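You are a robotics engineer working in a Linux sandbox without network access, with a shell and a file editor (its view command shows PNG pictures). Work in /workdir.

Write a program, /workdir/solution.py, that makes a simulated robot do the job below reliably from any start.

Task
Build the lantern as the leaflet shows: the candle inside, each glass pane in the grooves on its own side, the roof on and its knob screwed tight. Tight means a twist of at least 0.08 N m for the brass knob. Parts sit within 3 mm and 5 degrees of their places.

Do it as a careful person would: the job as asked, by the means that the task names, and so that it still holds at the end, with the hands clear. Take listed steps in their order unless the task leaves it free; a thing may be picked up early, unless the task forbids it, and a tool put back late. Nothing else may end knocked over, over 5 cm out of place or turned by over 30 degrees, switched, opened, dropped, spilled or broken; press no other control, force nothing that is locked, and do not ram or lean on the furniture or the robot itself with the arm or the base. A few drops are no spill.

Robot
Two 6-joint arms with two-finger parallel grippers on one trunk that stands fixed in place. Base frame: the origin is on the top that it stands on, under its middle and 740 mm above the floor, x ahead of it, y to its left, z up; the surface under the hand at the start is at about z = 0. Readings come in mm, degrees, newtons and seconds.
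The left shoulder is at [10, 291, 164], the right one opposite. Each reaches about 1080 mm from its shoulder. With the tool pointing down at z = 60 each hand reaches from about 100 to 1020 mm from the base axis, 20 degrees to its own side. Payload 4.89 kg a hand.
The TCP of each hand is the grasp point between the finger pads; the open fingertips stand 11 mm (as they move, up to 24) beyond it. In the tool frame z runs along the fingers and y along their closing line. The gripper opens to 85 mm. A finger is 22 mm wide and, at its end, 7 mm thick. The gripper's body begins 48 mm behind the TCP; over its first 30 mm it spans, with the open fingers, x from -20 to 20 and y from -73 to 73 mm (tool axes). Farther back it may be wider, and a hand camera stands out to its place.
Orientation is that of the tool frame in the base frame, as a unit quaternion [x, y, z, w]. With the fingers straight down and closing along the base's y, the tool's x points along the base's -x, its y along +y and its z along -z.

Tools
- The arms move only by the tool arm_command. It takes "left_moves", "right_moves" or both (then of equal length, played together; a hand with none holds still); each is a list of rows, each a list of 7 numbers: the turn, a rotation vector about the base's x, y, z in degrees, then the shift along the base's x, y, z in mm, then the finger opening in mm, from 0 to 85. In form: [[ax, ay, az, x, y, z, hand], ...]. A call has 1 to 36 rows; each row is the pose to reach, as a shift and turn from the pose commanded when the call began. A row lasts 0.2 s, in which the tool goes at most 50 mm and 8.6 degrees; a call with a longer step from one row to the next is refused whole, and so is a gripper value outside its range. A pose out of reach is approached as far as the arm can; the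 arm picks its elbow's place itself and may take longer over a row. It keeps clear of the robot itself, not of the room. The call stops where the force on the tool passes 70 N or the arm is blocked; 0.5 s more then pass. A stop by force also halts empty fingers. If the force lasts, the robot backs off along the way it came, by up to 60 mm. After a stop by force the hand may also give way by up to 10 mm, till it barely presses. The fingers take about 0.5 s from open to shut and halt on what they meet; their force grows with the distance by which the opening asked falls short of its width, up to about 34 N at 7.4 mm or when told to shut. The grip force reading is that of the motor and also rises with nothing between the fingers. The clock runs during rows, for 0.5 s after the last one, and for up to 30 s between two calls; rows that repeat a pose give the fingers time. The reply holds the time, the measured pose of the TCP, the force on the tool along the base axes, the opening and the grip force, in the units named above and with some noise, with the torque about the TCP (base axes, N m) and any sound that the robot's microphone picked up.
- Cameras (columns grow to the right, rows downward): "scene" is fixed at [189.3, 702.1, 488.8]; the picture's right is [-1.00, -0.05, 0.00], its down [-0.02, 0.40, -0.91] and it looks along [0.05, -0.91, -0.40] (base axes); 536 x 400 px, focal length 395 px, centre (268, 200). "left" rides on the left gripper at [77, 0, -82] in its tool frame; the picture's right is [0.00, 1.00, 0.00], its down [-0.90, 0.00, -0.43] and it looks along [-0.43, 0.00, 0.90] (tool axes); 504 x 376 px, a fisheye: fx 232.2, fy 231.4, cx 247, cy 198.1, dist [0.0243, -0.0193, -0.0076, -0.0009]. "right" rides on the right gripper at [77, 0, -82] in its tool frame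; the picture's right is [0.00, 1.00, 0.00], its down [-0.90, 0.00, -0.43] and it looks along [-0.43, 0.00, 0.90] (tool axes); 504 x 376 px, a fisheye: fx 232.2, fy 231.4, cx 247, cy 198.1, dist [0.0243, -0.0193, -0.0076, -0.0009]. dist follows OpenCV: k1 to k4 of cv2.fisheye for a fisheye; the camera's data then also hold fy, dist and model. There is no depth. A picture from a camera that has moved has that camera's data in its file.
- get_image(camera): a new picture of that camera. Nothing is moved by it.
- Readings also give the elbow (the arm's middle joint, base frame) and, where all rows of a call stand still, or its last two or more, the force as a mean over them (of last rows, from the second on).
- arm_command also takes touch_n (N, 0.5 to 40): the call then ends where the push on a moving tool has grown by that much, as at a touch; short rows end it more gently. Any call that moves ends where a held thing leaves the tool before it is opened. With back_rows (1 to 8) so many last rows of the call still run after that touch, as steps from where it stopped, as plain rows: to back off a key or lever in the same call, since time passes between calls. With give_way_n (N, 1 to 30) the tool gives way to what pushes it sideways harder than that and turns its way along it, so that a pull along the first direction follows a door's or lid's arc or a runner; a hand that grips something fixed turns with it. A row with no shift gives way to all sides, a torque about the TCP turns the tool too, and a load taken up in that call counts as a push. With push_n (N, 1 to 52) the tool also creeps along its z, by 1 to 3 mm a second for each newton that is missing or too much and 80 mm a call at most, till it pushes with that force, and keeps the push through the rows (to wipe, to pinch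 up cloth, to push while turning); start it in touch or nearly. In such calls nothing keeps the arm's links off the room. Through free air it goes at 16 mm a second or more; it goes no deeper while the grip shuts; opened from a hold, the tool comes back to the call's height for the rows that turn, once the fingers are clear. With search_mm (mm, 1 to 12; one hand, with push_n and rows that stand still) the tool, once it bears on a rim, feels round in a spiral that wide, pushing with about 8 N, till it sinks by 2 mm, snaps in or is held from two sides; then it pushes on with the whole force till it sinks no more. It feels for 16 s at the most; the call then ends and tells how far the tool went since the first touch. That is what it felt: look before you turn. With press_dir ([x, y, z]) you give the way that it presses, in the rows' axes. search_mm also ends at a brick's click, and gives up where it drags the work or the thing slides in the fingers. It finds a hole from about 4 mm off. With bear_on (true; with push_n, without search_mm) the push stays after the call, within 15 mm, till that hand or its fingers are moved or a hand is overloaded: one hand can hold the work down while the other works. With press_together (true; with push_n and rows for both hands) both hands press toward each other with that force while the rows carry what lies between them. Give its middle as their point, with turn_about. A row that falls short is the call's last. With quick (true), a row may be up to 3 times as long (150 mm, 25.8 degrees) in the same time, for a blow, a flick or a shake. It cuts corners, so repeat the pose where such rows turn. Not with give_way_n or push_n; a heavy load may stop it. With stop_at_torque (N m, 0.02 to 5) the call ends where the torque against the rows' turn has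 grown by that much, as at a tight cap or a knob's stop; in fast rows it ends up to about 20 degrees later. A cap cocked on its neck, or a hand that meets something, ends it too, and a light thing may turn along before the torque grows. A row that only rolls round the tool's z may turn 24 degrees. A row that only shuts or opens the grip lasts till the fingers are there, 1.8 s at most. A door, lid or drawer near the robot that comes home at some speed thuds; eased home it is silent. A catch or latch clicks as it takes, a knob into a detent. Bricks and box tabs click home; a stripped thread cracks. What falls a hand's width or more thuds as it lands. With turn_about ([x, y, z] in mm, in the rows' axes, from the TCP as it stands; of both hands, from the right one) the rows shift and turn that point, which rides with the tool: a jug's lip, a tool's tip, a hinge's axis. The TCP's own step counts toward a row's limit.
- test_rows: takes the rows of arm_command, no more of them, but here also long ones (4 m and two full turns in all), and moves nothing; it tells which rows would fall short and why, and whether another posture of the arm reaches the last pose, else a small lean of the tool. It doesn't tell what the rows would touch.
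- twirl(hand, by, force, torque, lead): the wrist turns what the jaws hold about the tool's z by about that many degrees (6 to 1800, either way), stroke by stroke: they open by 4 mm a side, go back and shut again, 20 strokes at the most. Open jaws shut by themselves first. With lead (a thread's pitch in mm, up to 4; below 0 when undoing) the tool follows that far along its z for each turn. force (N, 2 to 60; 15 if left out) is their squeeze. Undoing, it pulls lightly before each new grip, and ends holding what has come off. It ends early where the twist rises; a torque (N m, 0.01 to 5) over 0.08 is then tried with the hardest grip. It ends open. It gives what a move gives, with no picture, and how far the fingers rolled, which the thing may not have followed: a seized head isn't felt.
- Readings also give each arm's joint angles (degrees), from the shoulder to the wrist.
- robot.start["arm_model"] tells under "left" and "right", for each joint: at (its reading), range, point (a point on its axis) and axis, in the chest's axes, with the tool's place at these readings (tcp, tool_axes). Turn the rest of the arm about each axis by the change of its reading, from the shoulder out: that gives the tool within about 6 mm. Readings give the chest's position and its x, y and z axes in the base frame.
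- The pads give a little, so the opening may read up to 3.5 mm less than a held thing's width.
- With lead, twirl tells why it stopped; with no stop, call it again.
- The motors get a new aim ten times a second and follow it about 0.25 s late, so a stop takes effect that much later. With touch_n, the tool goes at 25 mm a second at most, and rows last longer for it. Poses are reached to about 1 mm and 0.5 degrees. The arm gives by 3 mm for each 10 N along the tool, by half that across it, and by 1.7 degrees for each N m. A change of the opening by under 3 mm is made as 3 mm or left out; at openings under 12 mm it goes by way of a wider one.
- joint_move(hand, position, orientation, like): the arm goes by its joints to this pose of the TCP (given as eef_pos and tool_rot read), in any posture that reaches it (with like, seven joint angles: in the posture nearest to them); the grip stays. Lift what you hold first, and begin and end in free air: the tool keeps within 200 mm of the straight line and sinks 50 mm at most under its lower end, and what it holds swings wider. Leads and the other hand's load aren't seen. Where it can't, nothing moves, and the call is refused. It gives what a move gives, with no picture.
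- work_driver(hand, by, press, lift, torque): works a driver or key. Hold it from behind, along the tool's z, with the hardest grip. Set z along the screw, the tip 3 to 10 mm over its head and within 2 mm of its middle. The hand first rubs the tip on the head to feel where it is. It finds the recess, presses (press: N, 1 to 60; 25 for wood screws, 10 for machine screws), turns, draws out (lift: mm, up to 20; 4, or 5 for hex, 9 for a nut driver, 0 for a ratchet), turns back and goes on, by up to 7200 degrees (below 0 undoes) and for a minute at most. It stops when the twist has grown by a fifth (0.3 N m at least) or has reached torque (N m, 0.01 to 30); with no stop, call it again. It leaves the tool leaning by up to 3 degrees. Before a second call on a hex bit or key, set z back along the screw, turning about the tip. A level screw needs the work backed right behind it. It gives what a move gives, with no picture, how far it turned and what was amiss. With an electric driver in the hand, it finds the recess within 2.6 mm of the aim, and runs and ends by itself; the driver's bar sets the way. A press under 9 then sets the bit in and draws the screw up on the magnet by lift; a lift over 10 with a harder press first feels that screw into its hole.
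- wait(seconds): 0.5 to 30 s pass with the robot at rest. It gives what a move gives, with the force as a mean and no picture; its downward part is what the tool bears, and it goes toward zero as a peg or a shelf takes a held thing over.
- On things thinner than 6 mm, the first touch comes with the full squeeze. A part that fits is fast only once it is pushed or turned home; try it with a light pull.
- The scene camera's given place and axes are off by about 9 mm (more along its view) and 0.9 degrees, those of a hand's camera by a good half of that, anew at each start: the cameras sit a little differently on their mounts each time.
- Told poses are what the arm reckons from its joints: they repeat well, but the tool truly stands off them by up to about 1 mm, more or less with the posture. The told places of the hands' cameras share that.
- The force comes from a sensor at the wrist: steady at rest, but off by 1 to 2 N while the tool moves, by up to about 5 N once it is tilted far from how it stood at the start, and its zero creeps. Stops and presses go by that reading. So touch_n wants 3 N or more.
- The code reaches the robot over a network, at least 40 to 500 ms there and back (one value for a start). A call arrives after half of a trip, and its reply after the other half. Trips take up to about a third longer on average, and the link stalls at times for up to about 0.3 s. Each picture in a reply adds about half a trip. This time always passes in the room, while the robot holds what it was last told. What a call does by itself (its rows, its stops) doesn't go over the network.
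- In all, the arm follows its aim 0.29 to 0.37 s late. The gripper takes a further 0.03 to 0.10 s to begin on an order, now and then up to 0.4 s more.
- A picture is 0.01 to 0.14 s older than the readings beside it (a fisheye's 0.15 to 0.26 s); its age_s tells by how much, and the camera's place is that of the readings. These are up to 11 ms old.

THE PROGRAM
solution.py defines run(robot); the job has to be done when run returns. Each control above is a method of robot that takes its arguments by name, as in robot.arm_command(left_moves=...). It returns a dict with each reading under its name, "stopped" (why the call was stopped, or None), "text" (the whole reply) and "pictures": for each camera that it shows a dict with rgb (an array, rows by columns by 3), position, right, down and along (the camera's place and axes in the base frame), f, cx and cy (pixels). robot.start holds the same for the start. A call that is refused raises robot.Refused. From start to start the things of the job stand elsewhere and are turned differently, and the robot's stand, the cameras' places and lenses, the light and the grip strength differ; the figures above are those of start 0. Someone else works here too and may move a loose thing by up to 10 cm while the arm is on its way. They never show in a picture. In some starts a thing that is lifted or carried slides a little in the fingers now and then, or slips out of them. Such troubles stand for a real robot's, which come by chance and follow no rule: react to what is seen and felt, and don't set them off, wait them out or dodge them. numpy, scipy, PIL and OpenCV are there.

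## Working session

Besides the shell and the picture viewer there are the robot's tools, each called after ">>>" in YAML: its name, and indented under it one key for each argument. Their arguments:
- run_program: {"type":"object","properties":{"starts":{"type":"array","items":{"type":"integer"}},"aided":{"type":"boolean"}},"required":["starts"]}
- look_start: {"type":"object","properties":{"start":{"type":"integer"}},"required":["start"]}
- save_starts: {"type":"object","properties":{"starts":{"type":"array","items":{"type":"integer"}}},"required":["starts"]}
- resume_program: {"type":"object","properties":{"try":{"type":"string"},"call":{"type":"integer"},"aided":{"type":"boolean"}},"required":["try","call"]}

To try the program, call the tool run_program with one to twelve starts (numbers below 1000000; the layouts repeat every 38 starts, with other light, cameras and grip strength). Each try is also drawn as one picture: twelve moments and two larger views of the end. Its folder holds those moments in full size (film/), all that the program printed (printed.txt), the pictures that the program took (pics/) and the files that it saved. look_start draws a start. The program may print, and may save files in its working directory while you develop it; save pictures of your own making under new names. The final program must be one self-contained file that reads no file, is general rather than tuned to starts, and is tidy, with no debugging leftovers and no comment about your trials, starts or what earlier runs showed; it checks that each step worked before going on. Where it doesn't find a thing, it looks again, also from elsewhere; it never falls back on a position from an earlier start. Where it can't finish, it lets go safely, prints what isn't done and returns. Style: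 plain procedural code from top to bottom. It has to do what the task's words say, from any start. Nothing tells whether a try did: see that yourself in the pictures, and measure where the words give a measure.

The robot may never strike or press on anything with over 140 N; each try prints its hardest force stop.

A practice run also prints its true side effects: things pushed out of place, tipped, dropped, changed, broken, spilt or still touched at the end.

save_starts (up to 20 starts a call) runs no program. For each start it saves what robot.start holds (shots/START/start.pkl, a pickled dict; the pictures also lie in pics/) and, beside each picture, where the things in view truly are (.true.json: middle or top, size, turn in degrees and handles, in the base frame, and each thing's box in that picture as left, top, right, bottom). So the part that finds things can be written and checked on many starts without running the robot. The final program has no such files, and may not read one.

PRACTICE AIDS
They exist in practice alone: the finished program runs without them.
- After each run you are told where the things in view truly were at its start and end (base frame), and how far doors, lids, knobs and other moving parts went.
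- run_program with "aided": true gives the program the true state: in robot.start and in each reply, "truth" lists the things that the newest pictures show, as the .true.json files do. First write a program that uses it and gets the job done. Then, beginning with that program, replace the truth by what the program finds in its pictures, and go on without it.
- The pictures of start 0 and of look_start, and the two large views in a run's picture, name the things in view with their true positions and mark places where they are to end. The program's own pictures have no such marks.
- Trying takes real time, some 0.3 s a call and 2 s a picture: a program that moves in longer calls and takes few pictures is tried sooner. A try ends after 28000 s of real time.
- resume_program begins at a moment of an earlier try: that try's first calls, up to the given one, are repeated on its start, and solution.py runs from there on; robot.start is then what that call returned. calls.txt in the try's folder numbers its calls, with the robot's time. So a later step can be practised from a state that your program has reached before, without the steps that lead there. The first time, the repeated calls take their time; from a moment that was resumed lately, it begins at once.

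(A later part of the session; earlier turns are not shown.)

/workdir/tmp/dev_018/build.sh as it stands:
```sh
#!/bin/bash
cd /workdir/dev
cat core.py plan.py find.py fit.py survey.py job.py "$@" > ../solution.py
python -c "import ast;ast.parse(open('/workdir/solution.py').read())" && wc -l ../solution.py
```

View /workdir/tmp/a.png

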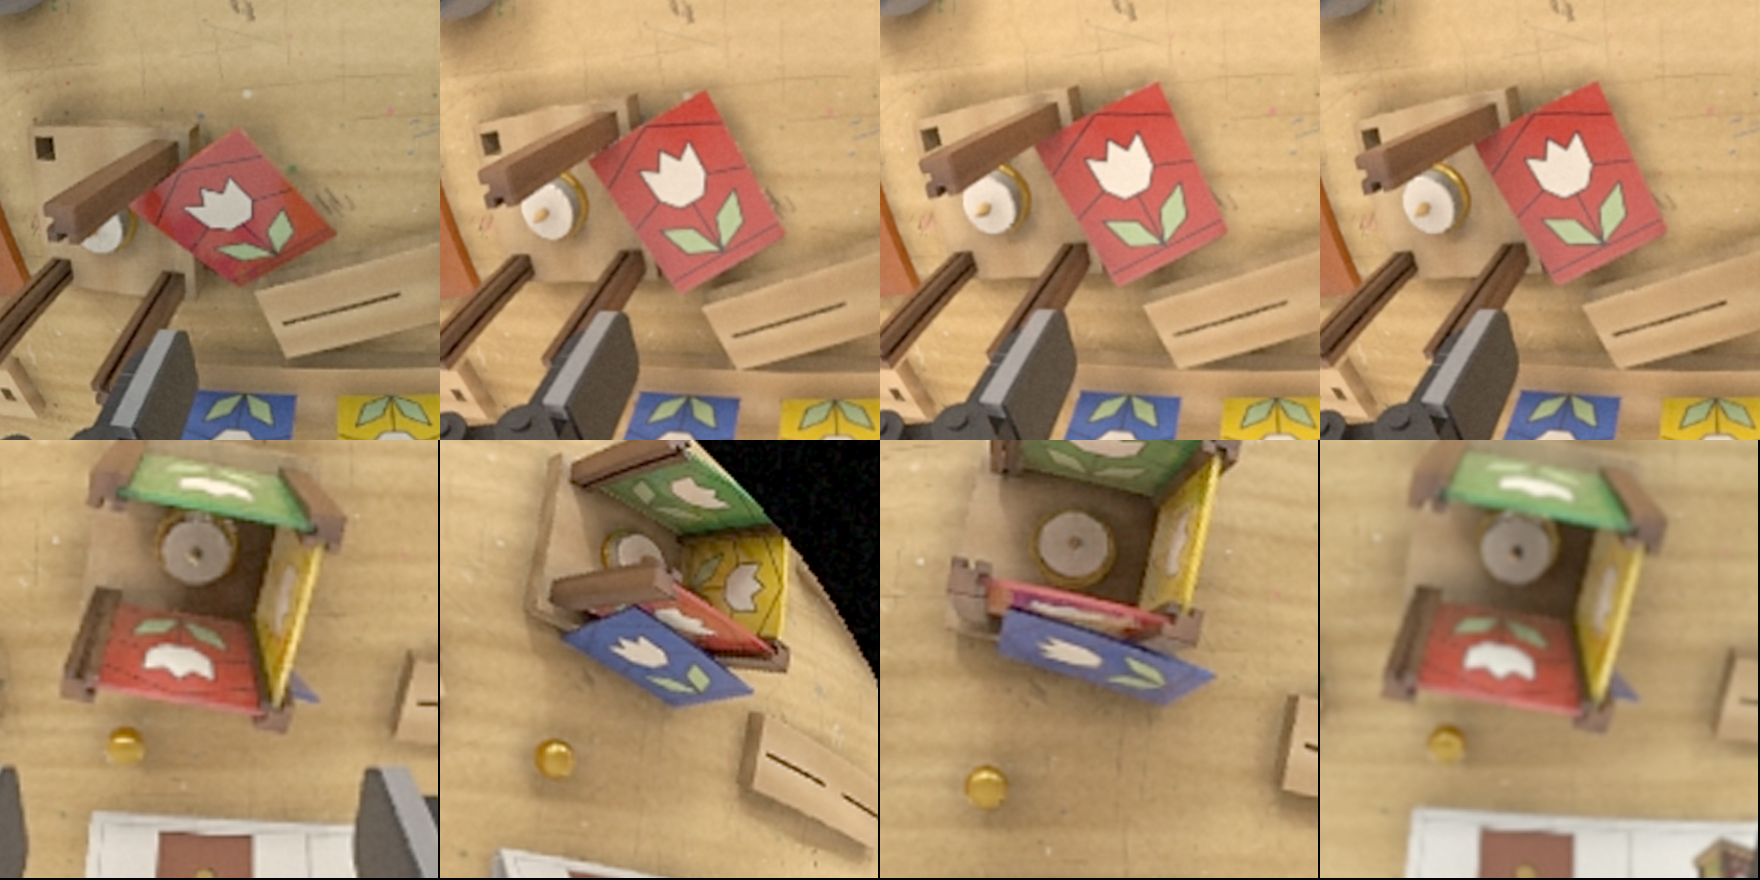

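```bash
cd /workdir; cat dev/build.sh; wc -l dev/*.py; cat dev/core.py
```

```text
#!/bin/bash
cd /workdir/dev
cat core.py plan.py find.py fit.py survey.py job.py fallen.py rescue.py main.py "$@" > ../solution.py
python -c "import ast;ast.parse(open('/workdir/solution.py').read())" && wc -l ../solution.py
    45 dev/base.py
    80 dev/cal0.py
    15 dev/cal1.py
    26 dev/cal2.py
    28 dev/cal3.py
    45 dev/col.py
   323 dev/core.py
    99 dev/dbg.py
    56 dev/e1.py
    78 dev/e2.py
    55 dev/e3.py
    23 dev/e4.py
    26 dev/e5.py
    26 dev/e6.py
    31 dev/e7.py
    23 dev/e8.py
    12 dev/ed.py
    29 dev/ends.py
    42 dev/ev.py
   132 dev/fallen.py
    60 dev/feas.py
    32 dev/feas2.py
    91 dev/find.py
   211 dev/fit.py
    17 dev/fl.py
    26 dev/geo.py
    22 dev/geo2.py
   360 dev/job.py
    45 dev/lib.py
    93 dev/main.py
    29 dev/mkends.py
    11 dev/mont.py
   171 dev/plan.py
    12 dev/prep.py
     6 dev/res.py
   143 dev/rescue.py
    24 dev/slides.py
   120 dev/survey.py
    10 dev/t.py
     8 dev/t2.py
   199 dev/t3.py
    21 dev/tfind.py
    18 dev/view.py
    26 dev/x.py
    26 dev/xdrop.py
     8 dev/y.py
  2983 total
import cv2
import numpy as np
from scipy.ndimage import gaussian_filter1d
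from scipy.optimize import least_squares
from scipy.spatial.transform import Rotation

HANDS = ("left", "right")
SIDE = {"left": 1, "right": -1}
OTHER = {"left": "right", "right": "left"}
DOWN = np.diag([-1.0, 1.0, -1.0])
UP = np.array([0.0, 0.0, 1.0])
CAMERA_AT = np.array([77.0, 0.0, -82.0])

PANES = ("red", "yellow", "green", "blue")
POSTS = ("post 1", "post 2", "post 3", "post 4")
PARTS = ("candle", *POSTS, *PANES, "roof", "knob")
COLOURS = (*PANES, "white", "dark", "walnut", "copper", "wood")

state = {}


class Trouble(Exception):
    """A step did not work out."""


# ---------------------------------------------------------------- geometry

def vec(*values):
    return np.array(values, float)


def at_height(point, z):
    return vec(point[0], point[1], z)


def wrap(angle, period=360.0):
    return (angle + period / 2) % period - period / 2


def turn(rotvec):
    return Rotation.from_rotvec(rotvec, degrees=True).as_matrix()


def turn_of(matrix):
    return Rotation.from_matrix(matrix).as_rotvec(degrees=True)


def spin(yaw):
    return turn([0.0, 0.0, yaw])


def heading(direction):
    return float(np.degrees(np.arctan2(direction[1], direction[0])))


def frame(position, axes=None):
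    pose = np.eye(4)
    pose[:3, 3] = position
    if axes is not None:
        pose[:3, :3] = axes
    return pose


def standing(position, yaw=0.0):
    return frame(position, spin(yaw))


def pointing_down(position, yaw):
    return frame(position, spin(yaw) @ DOWN)


def shifted(pose, shift):
    return frame(pose[:3, 3] + shift, pose[:3, :3])


def moved(pose, about, shift, rotvec):
    """The pose, shifted along and turned about the axes of another frame."""
    return about @ frame(shift, turn(rotvec)) @ np.linalg.inv(about) @ pose


def at_level(pose, z):
    return frame(at_height(pose[:3, 3], z), pose[:3, :3])


def raised(pose, z):
    """The pose, lifted to the height z if it is below it."""
    return at_level(pose, max(z, pose[2, 3]))


def apply(pose, points):
    return np.asarray(points, float) @ pose[:3, :3].T + pose[:3, 3]


def ring(radius, z, count=8, first=0.0):
    angles = np.radians(first + 360 * np.arange(count) / count)
    return np.stack([radius * np.cos(angles), radius * np.sin(angles), np.full(count, float(z))], 1)


def lattice(xs, ys, zs):
    return np.array([(x, y, z) for x in xs for y in ys for z in zs], float)


def yaw_of(pose):
    return heading(pose[:3, 0])


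def lean_of(pose):
    return float(np.degrees(np.arccos(min(1.0, abs(pose[2, 2])))))


SOCKETS = [standing(spin(yaw) @ vec(-45, -45, 4), yaw) for yaw in (0, 90, 180, 270)]


def gap_between(a, b):
    return np.linalg.norm(a[:3, 3] - b[:3, 3]), np.linalg.norm(turn_of(a[:3, :3] @ b[:3, :3].T))


# ---------------------------------------------------------------- moving the arms

def order(method, **arguments):
    try:
        state["reply"] = getattr(state["robot"], method)(**arguments)
    except state["robot"].Refused as refusal:
        raise Trouble(f"the robot refused a move: {refusal}")
    return state["reply"]


def reading(hand, name):
    return np.array(state["reply"][hand + "_" + name], float)


def tool_pose(hand):
    return frame(reading(hand, "eef_pos"), Rotation.from_quat(reading(hand, "tool_rot")).as_matrix())


def row_to(aim, pose, gap):
    rotation = turn_of(pose[:3, :3] @ aim[:3, :3].T)
    return [float(v) for v in (*rotation, *(pose[:3, 3] - aim[:3, 3]), gap)]


def steps_between(a, b, step, swing=8.0):
    rotation = turn_of(b[:3, :3] @ a[:3, :3].T)
    shift = b[:3, 3] - a[:3, 3]
    count = max(1, int(np.ceil(max(np.linalg.norm(shift) / step, np.linalg.norm(rotation) / swing))))
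    return [frame(a[:3, 3] + shift * k / count, turn(rotation * k / count) @ a[:3, :3])
            for k in range(1, count + 1)]


def move(hand, *poses, gap=None, step=40.0, rest=1, **options):
    """Take the tool through the poses in straight lines; returns why it stopped, or None."""
    arm = state[hand]
    arm["gap"] = arm["gap"] if gap is None else gap
    path = [arm["aim"]]
    for pose in poses or [arm["aim"]]:
        path += steps_between(path[-1], pose, step)
    path = path[1:] + [path[-1]] * rest
    for first in range(0, len(path), 36):
        part = path[first:first + 36]
        rows = [row_to(arm["aim"], pose, arm["gap"]) for pose in part]
        reply = order("arm_command", **{hand + "_moves": rows}, **options)
        off, twist = gap_between(tool_pose(hand), part[-1])
        short = off > 6 or twist > 3
        if reply["stopped"] or short:
            arm["aim"] = tool_pose(hand)
            return reply["stopped"] or "it fell short"
        arm["aim"] = part[-1]
    return None


def go(hand, *poses, **options):
    reason = move(hand, *poses, **options)
    if reason:
        raise Trouble(f"the {hand} arm stopped: {reason}")


# ---------------------------------------------------------------- cameras

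def axes_of(picture):
    u, _, v = np.linalg.svd(np.stack([picture["right"], picture["down"], picture["along"]], 1))
    return u @ v


def corrected(picture, fix):
    """The camera of a picture with the found errors of its mount and lens taken out."""
    return {"rgb": picture["rgb"], "picture": picture,
            "pose": frame(picture["position"], axes_of(picture)) @ frame(fix[:3], turn(fix[3:6])),
            "focal": vec(picture["f"], picture["fy"]) * (1 + fix[6] / 100),
            "centre": vec(picture["cx"], picture["cy"]) + fix[7:9],
            "dist": np.asarray(picture["dist"], float) + [fix[9] / 100, 0, 0, 0]}


def project(view, points):
    local = (np.asarray(points, float) - view["pose"][:3, 3]) @ view["pose"][:3, :3]
    radius = np.hypot(local[..., 0], local[..., 1]) + 1e-9
    angle = np.arctan2(radius, local[..., 2])
    bent = angle * np.polyval([*view["dist"][::-1], 1], np.minimum(angle, 1.35) ** 2)
    return view["centre"] + view["focal"] * local[..., :2] * (bent / radius)[..., None]


def rays(view, pixels):
    flat = (np.asarray(pixels, float) - view["centre"]) / view["focal"]
    bent = np.linalg.norm(flat, axis=-1) + 1e-9
    angle = bent
    for _ in range(5):
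        angle = bent / np.polyval([*view["dist"][::-1], 1], np.minimum(angle, 1.35) ** 2)
    local = np.concatenate([flat * (np.sin(angle) / bent)[..., None], np.cos(angle)[..., None]], -1)
    return local @ view["pose"][:3, :3].T


def on_level(view, pixels, z):
    origin, way = view["pose"][:3, 3], rays(view, pixels)
    return origin + way * ((z - origin[2]) / np.minimum(way[..., 2], -1e-3))[..., None]


def sample(image, pixels, smooth=cv2.INTER_LINEAR):
    pixels = np.asarray(pixels, np.float32)
    return cv2.remap(image, pixels[..., 0], pixels[..., 1], smooth)


def level_grid(centre, half, pitch, z):
    xs, ys = (middle + np.arange(-reach, reach + pitch / 2, pitch) for middle, reach in zip(centre, half * np.ones(2)))
    return np.stack(np.broadcast_arrays(xs[None, :], ys[:, None], float(z)), -1)


def unhidden(view, points, screens=()):
    """Which points lie in the picture, clear of the hand's own fingers and of the given blocks."""
    pixels = project(view, points)
    height, width = view["rgb"].shape[:2]
    inside = (np.abs(pixels - [width / 2, height / 2]) < [width / 2 - 4, height / 2 - 4]).all(-1)
    inside &= np.linalg.norm(pixels - [width / 2, height / 2], axis=-1) < 0.48 * width
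    to_tool = np.linalg.inv(view["tool"])
    eye, local = apply(to_tool, view["pose"][:3, 3]), apply(to_tool, points)
    tips = 26 - 13 * (view["gap"] / 85) ** 2
    for x in (12.0, 0.0, -12.0):
        share = (eye[0] - x) / np.maximum(eye[0] - local[..., 0], 1e-6)
        cut = eye + (local - eye) * share[..., None]
        fingers = (np.abs(cut[..., 1]) > view["gap"] / 2 - 1) & (np.abs(cut[..., 1]) < 75) & (cut[..., 2] < tips)
        inside &= ~((share < 1) & (fingers | (cut[..., 2] < -40)))
    for pose, (x, y, low, high) in screens:
        eye = (view["pose"][:3, 3] - pose[:3, 3]) @ pose[:3, :3]
        way = (points - view["pose"][:3, 3]) @ pose[:3, :3] + 1e-9
        near, far = (vec(-x, -y, low) + 0.5 - eye) / way, (vec(x, y, high) - 0.5 - eye) / way
        enter, leave = np.minimum(near, far).max(-1), np.maximum(near, far).min(-1)
        inside &= ~((enter < np.minimum(leave, 1)) & (leave > 0))
    return inside


def look(hand):
    order("wait", seconds=0.5)
    picture = state["robot"].get_image(camera=hand)["pictures"][hand]
    tool = frame(reading(hand, "eef_pos"), axes_of(picture) @ state[hand]["mount"])
    view = corrected({**picture, "position": apply(tool, CAMERA_AT)}, state[hand]["fix"])
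    held = state[hand]["held"]
    load = {held["name"]: tool @ np.linalg.inv(held["grip"])} if held else {}
    return {**view, "tool": tool, "gap": float(reading(hand, "finger_gap")), "load": load}


def table_grain(view, grid):
    """The table's fine markings as seen from above, and where they can be trusted."""
    rgb = view["rgb"].astype(np.float32)
    woody = ((rgb[..., 0] > 60) & (rgb[..., 0] > 1.2 * rgb[..., 2])).astype(np.uint8)
    woody = cv2.erode(cv2.morphologyEx(woody, cv2.MORPH_CLOSE, np.ones((5, 5))), np.ones((5, 5)))
    pixels = project(view, grid)
    grain = sample(np.log(rgb.mean(2) + 8), pixels, cv2.INTER_CUBIC)
    offset = grid - view["pose"][:3, 3]
    steep = np.hypot(offset[..., 0], offset[..., 1]) < -1.15 * offset[..., 2]
    usable = sample(woody, pixels, cv2.INTER_NEAREST) * steep
    return cv2.GaussianBlur(grain, (0, 0), 1) - cv2.GaussianBlur(grain, (0, 0), 4), usable


def match_grain(first, second, grid, reach):
    """Pairs of table points at which two top views show the same marking."""
    half = 14
    rim = half + reach + 1
    usable = np.zeros_like(first[1])
    usable[rim:-rim, rim:-rim] = cv2.erode(first[1] & second[1], np.ones((33, 33)))[rim:-rim, rim:-rim]
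    corners = cv2.goodFeaturesToTrack(first[0], 250, 0.003, 14, mask=usable, blockSize=9)
    pairs = []
    for x, y in [] if corners is None else corners[:, 0].astype(int):
        window = second[0][y - rim + 1:y + rim, x - rim + 1:x + rim]
        score = cv2.matchTemplate(window, first[0][y - half:y + half + 1, x - half:x + half + 1], cv2.TM_CCOEFF_NORMED)
        _, best, _, (i, j) = cv2.minMaxLoc(score)
        if best < 0.7 or min(i, j) == 0 or max(i, j) == 2 * reach:
            continue
        s = score[j - 1:j + 2, i - 1:i + 2]
        skew = (s[2, 2] + s[0, 0] - s[2, 0] - s[0, 2]) / 4
        curve = np.array([[s[1, 0] + s[1, 2] - 2 * best, skew], [skew, s[0, 1] + s[2, 1] - 2 * best]])
        if np.linalg.eigvalsh(curve)[1] < -0.03:
            slide = vec(i, j) - reach - np.linalg.solve(curve, [(s[1, 2] - s[1, 0]) / 2, (s[2, 1] - s[0, 1]) / 2])
            pairs.append([grid[y, x], grid[y, x] + vec(*slide, 0)])
    return np.array(pairs).reshape(-1, 2, 3)


def calibrate(views):
    """Errors of a hand camera's mount and lens, from views of the table that have to agree."""
    spread = vec(3, 3, 6, 0.6, 0.6, 0.6, 3, 3, 3, 3, 0.15, 0.15)
    grid = level_grid(np.mean([view["tool"][:3, 3] for view in views], 0), 330, 1.0, 0)

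    def adjusted(fix):
        result = [corrected(view["picture"], fix) for view in views]
        for new, view in zip(result, views):
            pivot = view["tool"][:3, 3]
            new["pose"] = frame(pivot, turn([fix[10], fix[11], 0])) @ frame(-pivot) @ new["pose"]
        return result

    def misfit(fix):
        cameras = adjusted(fix)
        apart = np.concatenate([(on_level(cameras[i], a, 0) - on_level(cameras[j], b, 0))[:, :2].ravel()
                                for i, j, a, b in links])
        return np.r_[np.sign(apart) * np.sqrt(np.log1p((apart / scatter) ** 2)), 3 * fix / spread]

    fix = np.zeros(12)
    for reach, scatter in ((20, 2.0), (4, 0.6), (2, 0.3)):
        cameras = adjusted(fix)
        grains = [table_grain(camera, grid) for camera in cameras]
        links = []
        for j in range(len(views)):
            for i in range(j):
                pairs = match_grain(grains[i], grains[j], grid, reach)
                links.append((i, j, project(cameras[i], pairs[:, 0]), project(cameras[j], pairs[:, 1])))
        solved = least_squares(misfit, fix, x_scale=spread, max_nfev=25)
        fix = solved.x
    return fix, int((np.abs(solved.fun[:-12]) < 1).sum() // 2)
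```

```bash
cd /workdir; cat dev/plan.py dev/find.py
```

```text
# ---------------------------------------------------------------- keeping clear

BLOCKS = {"base": [(60, 60, 0, 22)], "candle": [(17, 17, 0, 33)], "knob": [(12, 12, 0, 26)],
          "roof": [(60, 60, 0, 14), (35, 35, 0, 26), (13, 13, 0, 64)], "post": [(8, 8, 0, 130)],
          "pane": [(41, 2, 0, 108)], "rack": [(32, 32, 0, 22)], "tray": [(57, 30, 0, 20)],
          "leaflet": [(210, 165, -130, 0)]}
STAND = [(frame([0, 0, 0]), (48, 48, 0, 60)), (frame([0, 0, 0]), (76, 27, 60, 112)),
         (frame([0, 0, 100], turn([0, -15, 0])), (22, 15, 0, 800))]


def kind(name):
    return "pane" if name in PANES else name.split()[0]


def arm_points(hand, poses):
    """Shoulder, elbow, wrist points and sideways direction for tool poses, and how far inside its range the arm is."""
    side, shoulder = SIDE[hand], state[hand]["shoulder"]
    along = poses[:, :3, 2]
    wrist = poses[:, :3, 3] - 242 * along
    offset = wrist - shoulder
    radius = np.hypot(offset[:, 0], offset[:, 1])
    azimuth = np.arctan2(offset[:, 1], offset[:, 0]) + side * np.arcsin(np.minimum(1, 134 / radius))
    ahead = np.stack([np.cos(azimuth), np.sin(azimuth), 0 * azimuth], 1)
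    inward = side * np.cross(ahead, UP)
    link = side * np.cross(inward, along)
    bent = np.linalg.norm(link, axis=1)
    link /= bent[:, None] + 1e-9
    forearm = wrist - 100 * link - 134 * inward
    span = np.linalg.norm(forearm - shoulder, axis=1)
    rise = np.arctan2(forearm[:, 2] - shoulder[2], ((forearm - shoulder) * ahead).sum(1))
    rise += np.arccos(np.clip((span ** 2 + 425 ** 2 - 392 ** 2) / (850 * span), -1, 1))
    elbow = shoulder + 425 * (np.cos(rise)[:, None] * ahead + np.sin(rise)[:, None] * UP)
    roll = np.degrees(np.arccos(np.clip(-(poses[:, :3, 0] * link).sum(1), -1, 1)))
    slack = np.min([radius - 155, 812 - span, span - 150, 3 * (171 - roll), 200 * (bent - 0.3),
                    3 * (110 - np.degrees(np.abs(azimuth)))], 0)
    return shoulder + 0 * elbow, elbow, forearm, wrist, inward, slack


def beads(a, b, radius, count):
    """Spheres (x, y, z, radius) strung from a to b."""
    centres = np.stack([a + (b - a) * t for t in np.linspace(0, 1, count)], -2)
    return np.concatenate([centres, np.full(centres.shape[:-1] + (1,), float(radius))], -1)


def hand_spheres(gap):
    tips = 24 - 13 * (gap / 85) ** 2
    spheres = [(0, 0, -122, 40), (0, 0, -160, 42), (0, 0, -200, 42), (80, 0, -88, 27), (52, 0, -120, 20), (0, 0, -70, 22)]
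    spheres += [(-44, y, -96, 20) for y in (-18, 0, 18)]
    for side in (-1, 1):
        spheres += [(x, side * (gap / 2 + 5), tips - 6, 6) for x in (-6, 6)]
        spheres += [(x, side * (gap / 2 + 8), tips - 18, 8) for x in (-4, 4)]
        spheres += [(0, side * (gap / 2 + 12), -18, 14), (0, side * (gap / 4 + 33), -45, 19), (0, side * 45, -72, 22),
                    (0, side * 22, -85, 24)]
    return np.array(spheres, float)


def arm_spheres(hand, poses, gap, load=()):
    """Spheres around the shoulder, the rest of the arm and the hand with its load, and the arm's slack."""
    shoulder, elbow, forearm, wrist, inward, slack = arm_points(hand, poses)
    upper = np.concatenate([beads(shoulder - 120 * UP, shoulder, 68, 4),
                            beads(shoulder + 55 * inward, shoulder + 165 * inward, 62, 4),
                            beads(shoulder + 138 * inward, elbow + 138 * inward, 54, 9)], 1)
    lower = np.concatenate([beads(elbow + 20 * inward, elbow + 150 * inward, 58, 3), beads(elbow, forearm, 46, 9),
                            beads(forearm, forearm + 134 * inward, 46, 4), beads(forearm + 134 * inward, wrist, 46, 3)], 1)
    pieces = [hand_spheres(gap)] + ([np.array(load)] if len(load) else [])
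    tool = np.concatenate([np.broadcast_to(piece, (len(poses), *piece.shape[-2:])) for piece in pieces], 1)
    tool[..., :3] = np.einsum("nij,nkj->nki", poses[:, :3, :3], tool[..., :3]) + poses[:, None, :3, 3]
    return upper, lower, tool, slack


def blocks(things, without=()):
    return [(pose, size) for name, pose in things.items() if name not in without for size in BLOCKS[kind(name)]]


def from_blocks(spheres, listed):
    """Least distance of each row of spheres from the blocks."""
    least = np.full(spheres.shape[:-1], np.inf)
    for pose, (x, y, low, high) in listed:
        local = (spheres[..., :3] - pose[:3, 3]) @ pose[:3, :3] - [0, 0, (low + high) / 2]
        least = np.minimum(least, np.linalg.norm(np.maximum(np.abs(local) - [x, y, (high - low) / 2], 0), axis=-1))
    return (least - spheres[..., 3]).min(-1)


def from_spheres(a, b):
    apart = np.linalg.norm(a[:, :, None, :3] - b[:, None, :, :3], axis=-1)
    return (apart - a[:, :, None, 3] - b[:, None, :, 3]).min((1, 2))


def clearance(hand, poses, gap, without=(), load=()):
    """How much room is left at each pose; below zero it is out of reach or touches something."""
    upper, lower, tool, slack = arm_spheres(hand, np.array(poses), gap, load)
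    other = state[OTHER[hand]]
    pose, opening, margin = (other["aim"], other["gap"], 0) if other["held"] else (parked(OTHER[hand]), 85, 20)
    neighbour = np.concatenate(arm_spheres(OTHER[hand], pose[None], opening)[:3], 1)
    arm = np.concatenate([upper[:, 4:], lower], 1)
    return np.min([slack, from_blocks(arm, blocks(state["things"]) + STAND) - 4,
                   from_blocks(tool, blocks(state["things"], without) + STAND),
                   from_spheres(tool, upper) - 18, from_spheres(np.concatenate([arm, tool], 1), neighbour) - margin], 0)


def corners_of(listed):
    """The corners of blocks and the middles of their upper and lower edges."""
    return np.concatenate([apply(pose, lattice([-x, 0, x], [-y, 0, y], [low, high])) for pose, (x, y, low, high) in listed])


def load_spheres(name, grip):
    corners = corners_of(blocks({name: np.linalg.inv(grip)}))
    return np.c_[corners, np.full(len(corners), 5.0)]


def hang_of(pose, load):
    """How far the fingers or their load reach below the tool."""
    return max([26.0] + [-(pose[:3, :3] @ sphere[:3])[2] for sphere in load])


def travel_height(hang):
    """Height of the tool at which what hangs below it passes over all the parts."""
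    return corners_of(blocks(state["things"], ["leaflet"]) + STAND[:2])[:, 2].max() + 28 + hang


def load_of(hand):
    held = state[hand]["held"]
    return load_spheres(held["name"], held["grip"]) if held else ()


def swing(start, goal, vias, extra):
    """Poses along straight legs, the tool turning about the vertical the short way plus extra degrees."""
    angle = wrap(heading(goal[:3, 1]) - heading(start[:3, 1])) + extra
    rest = turn_of(spin(-angle) @ goal[:3, :3] @ start[:3, :3].T)
    corners = np.array([start[:3, 3], *vias, goal[:3, 3]])
    marks = np.r_[0, np.cumsum(np.linalg.norm(np.diff(corners, axis=0), axis=1) + 1e-6)]
    count = 1 + int(max(marks[-1] / 38, (abs(angle) + np.linalg.norm(rest)) / 7.5))
    return [frame([np.interp(t * marks[-1], marks, corners[:, k]) for k in range(3)],
                  spin(angle * t) @ turn(rest * t) @ start[:3, :3]) for t in np.linspace(0, 1, count + 1)]


def travel(hand, goal, gap=None):
    """Go up, over everything and down to the goal by the route that leaves most room."""
    arm = state[hand]
    if gap_between(goal, parked(hand))[0] > 10:
        make_way_for(hand)
    if np.linalg.norm((goal - arm["aim"])[:2, 3]) < 6 and gap_between(goal, arm["aim"])[1] < 5:
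        return go(hand, goal, gap=gap)
    load = load_of(hand)
    level = travel_height(max(hang_of(arm["aim"], load), hang_of(goal, load)))
    routes = []
    for height in (level, level + 70, level + 150):
        for vias in ([], [(320, 0)], [(280, 120 * SIDE[hand])], [(330, -150 * SIDE[hand])], [(430, 150 * SIDE[hand])]):
            for extra in (0, 360, -360):
                path = swing(raised(arm["aim"], height), raised(goal, height), [at_height(v, height) for v in vias], extra)
                room = clearance(hand, path, max(arm["gap"], gap or 0), load=load)
                cost = 0.05 * len(path) + 0.01 * (height - level) + 0.1 * np.maximum(-room, 0).sum()
                routes.append((min(room.min(), 15) - cost, room, path))
        if max(route[1].min() for route in routes) > 8:
            break
    _, room, path = max(routes, key=lambda route: route[0])
    if room.min() < min(-6, max(-16, min(room[0], room[-1]) - 2)):
        raise Trouble(f"no free way for the {hand} arm")
    go(hand, path[0], rest=0)
    go(hand, *path[1:], goal, gap=gap)


def parked(hand):
    return pointing_down([190, 170 * SIDE[hand], 640], 0)


def make_way_for(hand):
    other = OTHER[hand]
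    if not state[other]["held"] and gap_between(state[other]["aim"], parked(other))[0] > 10:
        travel(other, parked(other))

# ---------------------------------------------------------------- finding things by their colours

def ramp(values, low, high):
    return np.clip((values - low) / (high - low), 0, 1)


def colour_maps(view):
    """How much each pixel looks like each of COLOURS, judged against the table's wood."""
    if "colours" not in view:
        rgb = cv2.GaussianBlur(view["rgb"].astype(np.float32), (0, 0), 0.7) + 6
        tones = np.log(np.dstack([rgb.mean(2), rgb[..., 0] / rgb[..., 1], rgb[..., 2] / rgb[..., 1]]))
        woody = (tones[..., 0] > 4.2) & (np.abs(tones[..., 1] - 0.25) < 0.2) & (np.abs(tones[..., 2] + 0.5) < 0.3)
        light, red, blue = np.moveaxis(tones - np.median(tones[woody], 0), 2, 0)
        tint = red + 0.17 * light
        neutral = ramp(np.abs(tint), 0.2, 0.12)
        crimson = ramp(red + blue, 0.36, 0.48) * ramp(red, 0.25, 0.35)
        view["colours"] = np.dstack([
            crimson,
            neutral * ramp(blue, -0.17, -0.32) * ramp(light, -0.9, -0.6),
            ramp(tint, -0.16, -0.28) * ramp(blue, 0.1, 0.0),
            ramp(blue, 0.5, 0.62),
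            ramp(blue, 0.18, 0.28) * ramp(blue, 0.6, 0.5) * ramp(light, -0.1, 0.15),
            ramp(light, -0.45, -0.7) * ramp(tint, 0.25, 0.15) * ramp(red, -0.1, 0.0),
            ramp(red + blue, 0.16, 0.3) * ramp(light, -0.2, -0.45) * ramp(tint, 0.2, 0.1) * ramp(red, -0.08, 0.0),
            ramp(tint, 0.12, 0.2) * (1 - crimson),
            neutral * ramp(np.abs(blue), 0.22, 0.12) * ramp(light, -0.7, -0.45)])
    return view["colours"]


def marks_of(name):
    """Groups of points of a thing that show a colour (weight above zero) or must not show it."""
    sloping = np.tan(np.radians(36))
    return {
        "base": [("dark", 0.7, ring(63.6, 22, 4, 45)), ("dark", -0.7, ring(45, 22, 4)), ("yellow", 0.3, ring(21.5, 27))],
        "candle": [("white", 1, ring(13, 16)), ("white", -2, ring(31, 10))],
        "knob": [("yellow", 1, np.r_[ring(7, 16), [16 * UP]]), ("yellow", -1, ring(20, 16)), ("yellow", -1, [55 * UP])],
        "roof": [("copper", 1, np.r_[ring(74, 10, 4, 45), ring(52, 10, 4), ring(30, 22)]),
                 ("copper", -1, np.r_[ring(74, 10, 4, 17), ring(74, 10, 4, -17)])],
        "post": [("dark", 1, lattice([0], [0], [40, 70, 100, 125])), ("dark", -0.5, ring(18, 125))],
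        "pane": [(name, 1, lattice([-35, 35], [0], [40, 70, 100])), (name, -0.5, lattice([-50, 50], [0], [70, 100])),
                 (name, -0.5, lattice([-35, 35], [-14, 14], [100]))],
        "leaflet": [("white", 1, [(x, (z - 133) * sloping, z) for x in (-195, -70, 70, 195) for z in (16, 70, 125)]),
                    ("wood", 1, np.r_[lattice([-180, -60, 60, 180], [-112], [0]), lattice([-228, 228], [-85], [0])]),
                    ("white", -1, [(x, (z - 133) * sloping, z) for x in (-228, 228) for z in (16, 70)])],
    }[kind(name)]


def votes(views, points, screens):
    """Share of the views that show each colour at the points."""
    total, count = 0, 0.3
    for view in views:
        nearness = 400 / np.maximum(np.linalg.norm(points - view["pose"][:3, 3], axis=-1), 300)
        weight = (unhidden(view, points, screens + blocks(view["load"])) * nearness ** 2)[..., None]
        total, count = total + weight * sample(colour_maps(view), project(view, points)), count + weight
    return total / count


def mark_score(name, pose, views):
    """How well the thing's marks match the pictures at this pose."""
    screens = blocks(state["things"], [name])
    return sum(weight * votes(views, apply(pose, points)[None], screens)[..., COLOURS.index(colour)].mean()
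               for colour, weight, points in marks_of(name))


def survey_grid(views, centre, half, pitch, screens):
    return {"views": views, "centre": centre, "half": half, "pitch": pitch, "screens": screens, "levels": {}}


def score_map(grid, marks, yaw):
    """How well the marks, turned by yaw, match the pictures with their origin at each grid point."""
    score = 0
    for colour, weight, points in marks:
        for x, y, z in np.asarray(points) @ spin(yaw).T:
            if z not in grid["levels"]:
                level = votes(grid["views"], level_grid(grid["centre"], grid["half"], grid["pitch"], z), grid["screens"])
                grid["levels"][z] = dict(zip(COLOURS, cv2.split(level.astype(np.float32))))
            level = grid["levels"][z][colour]
            shift = np.array([[1, 0, -x / grid["pitch"]], [0, 1, -y / grid["pitch"]]])
            score = score + cv2.warpAffine(level, shift, level.shape[::-1]) * (weight / len(points))
    return score


def best_match(grid, marks, yaws, taken=()):
    """Pose and score of the marks' best match, away from the places that are taken."""
    scores = np.array([score_map(grid, marks, yaw) for yaw in yaws])
    places = level_grid(grid["centre"], grid["half"], grid["pitch"], 0)
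    for place, radius in taken:
        scores[:, np.linalg.norm(places - at_height(place, 0), axis=-1) < radius] = -1
    k, row, column = np.unravel_index(np.argmax(scores), scores.shape)
    return standing(places[row, column], yaws[k]), float(scores[k, row, column])
```

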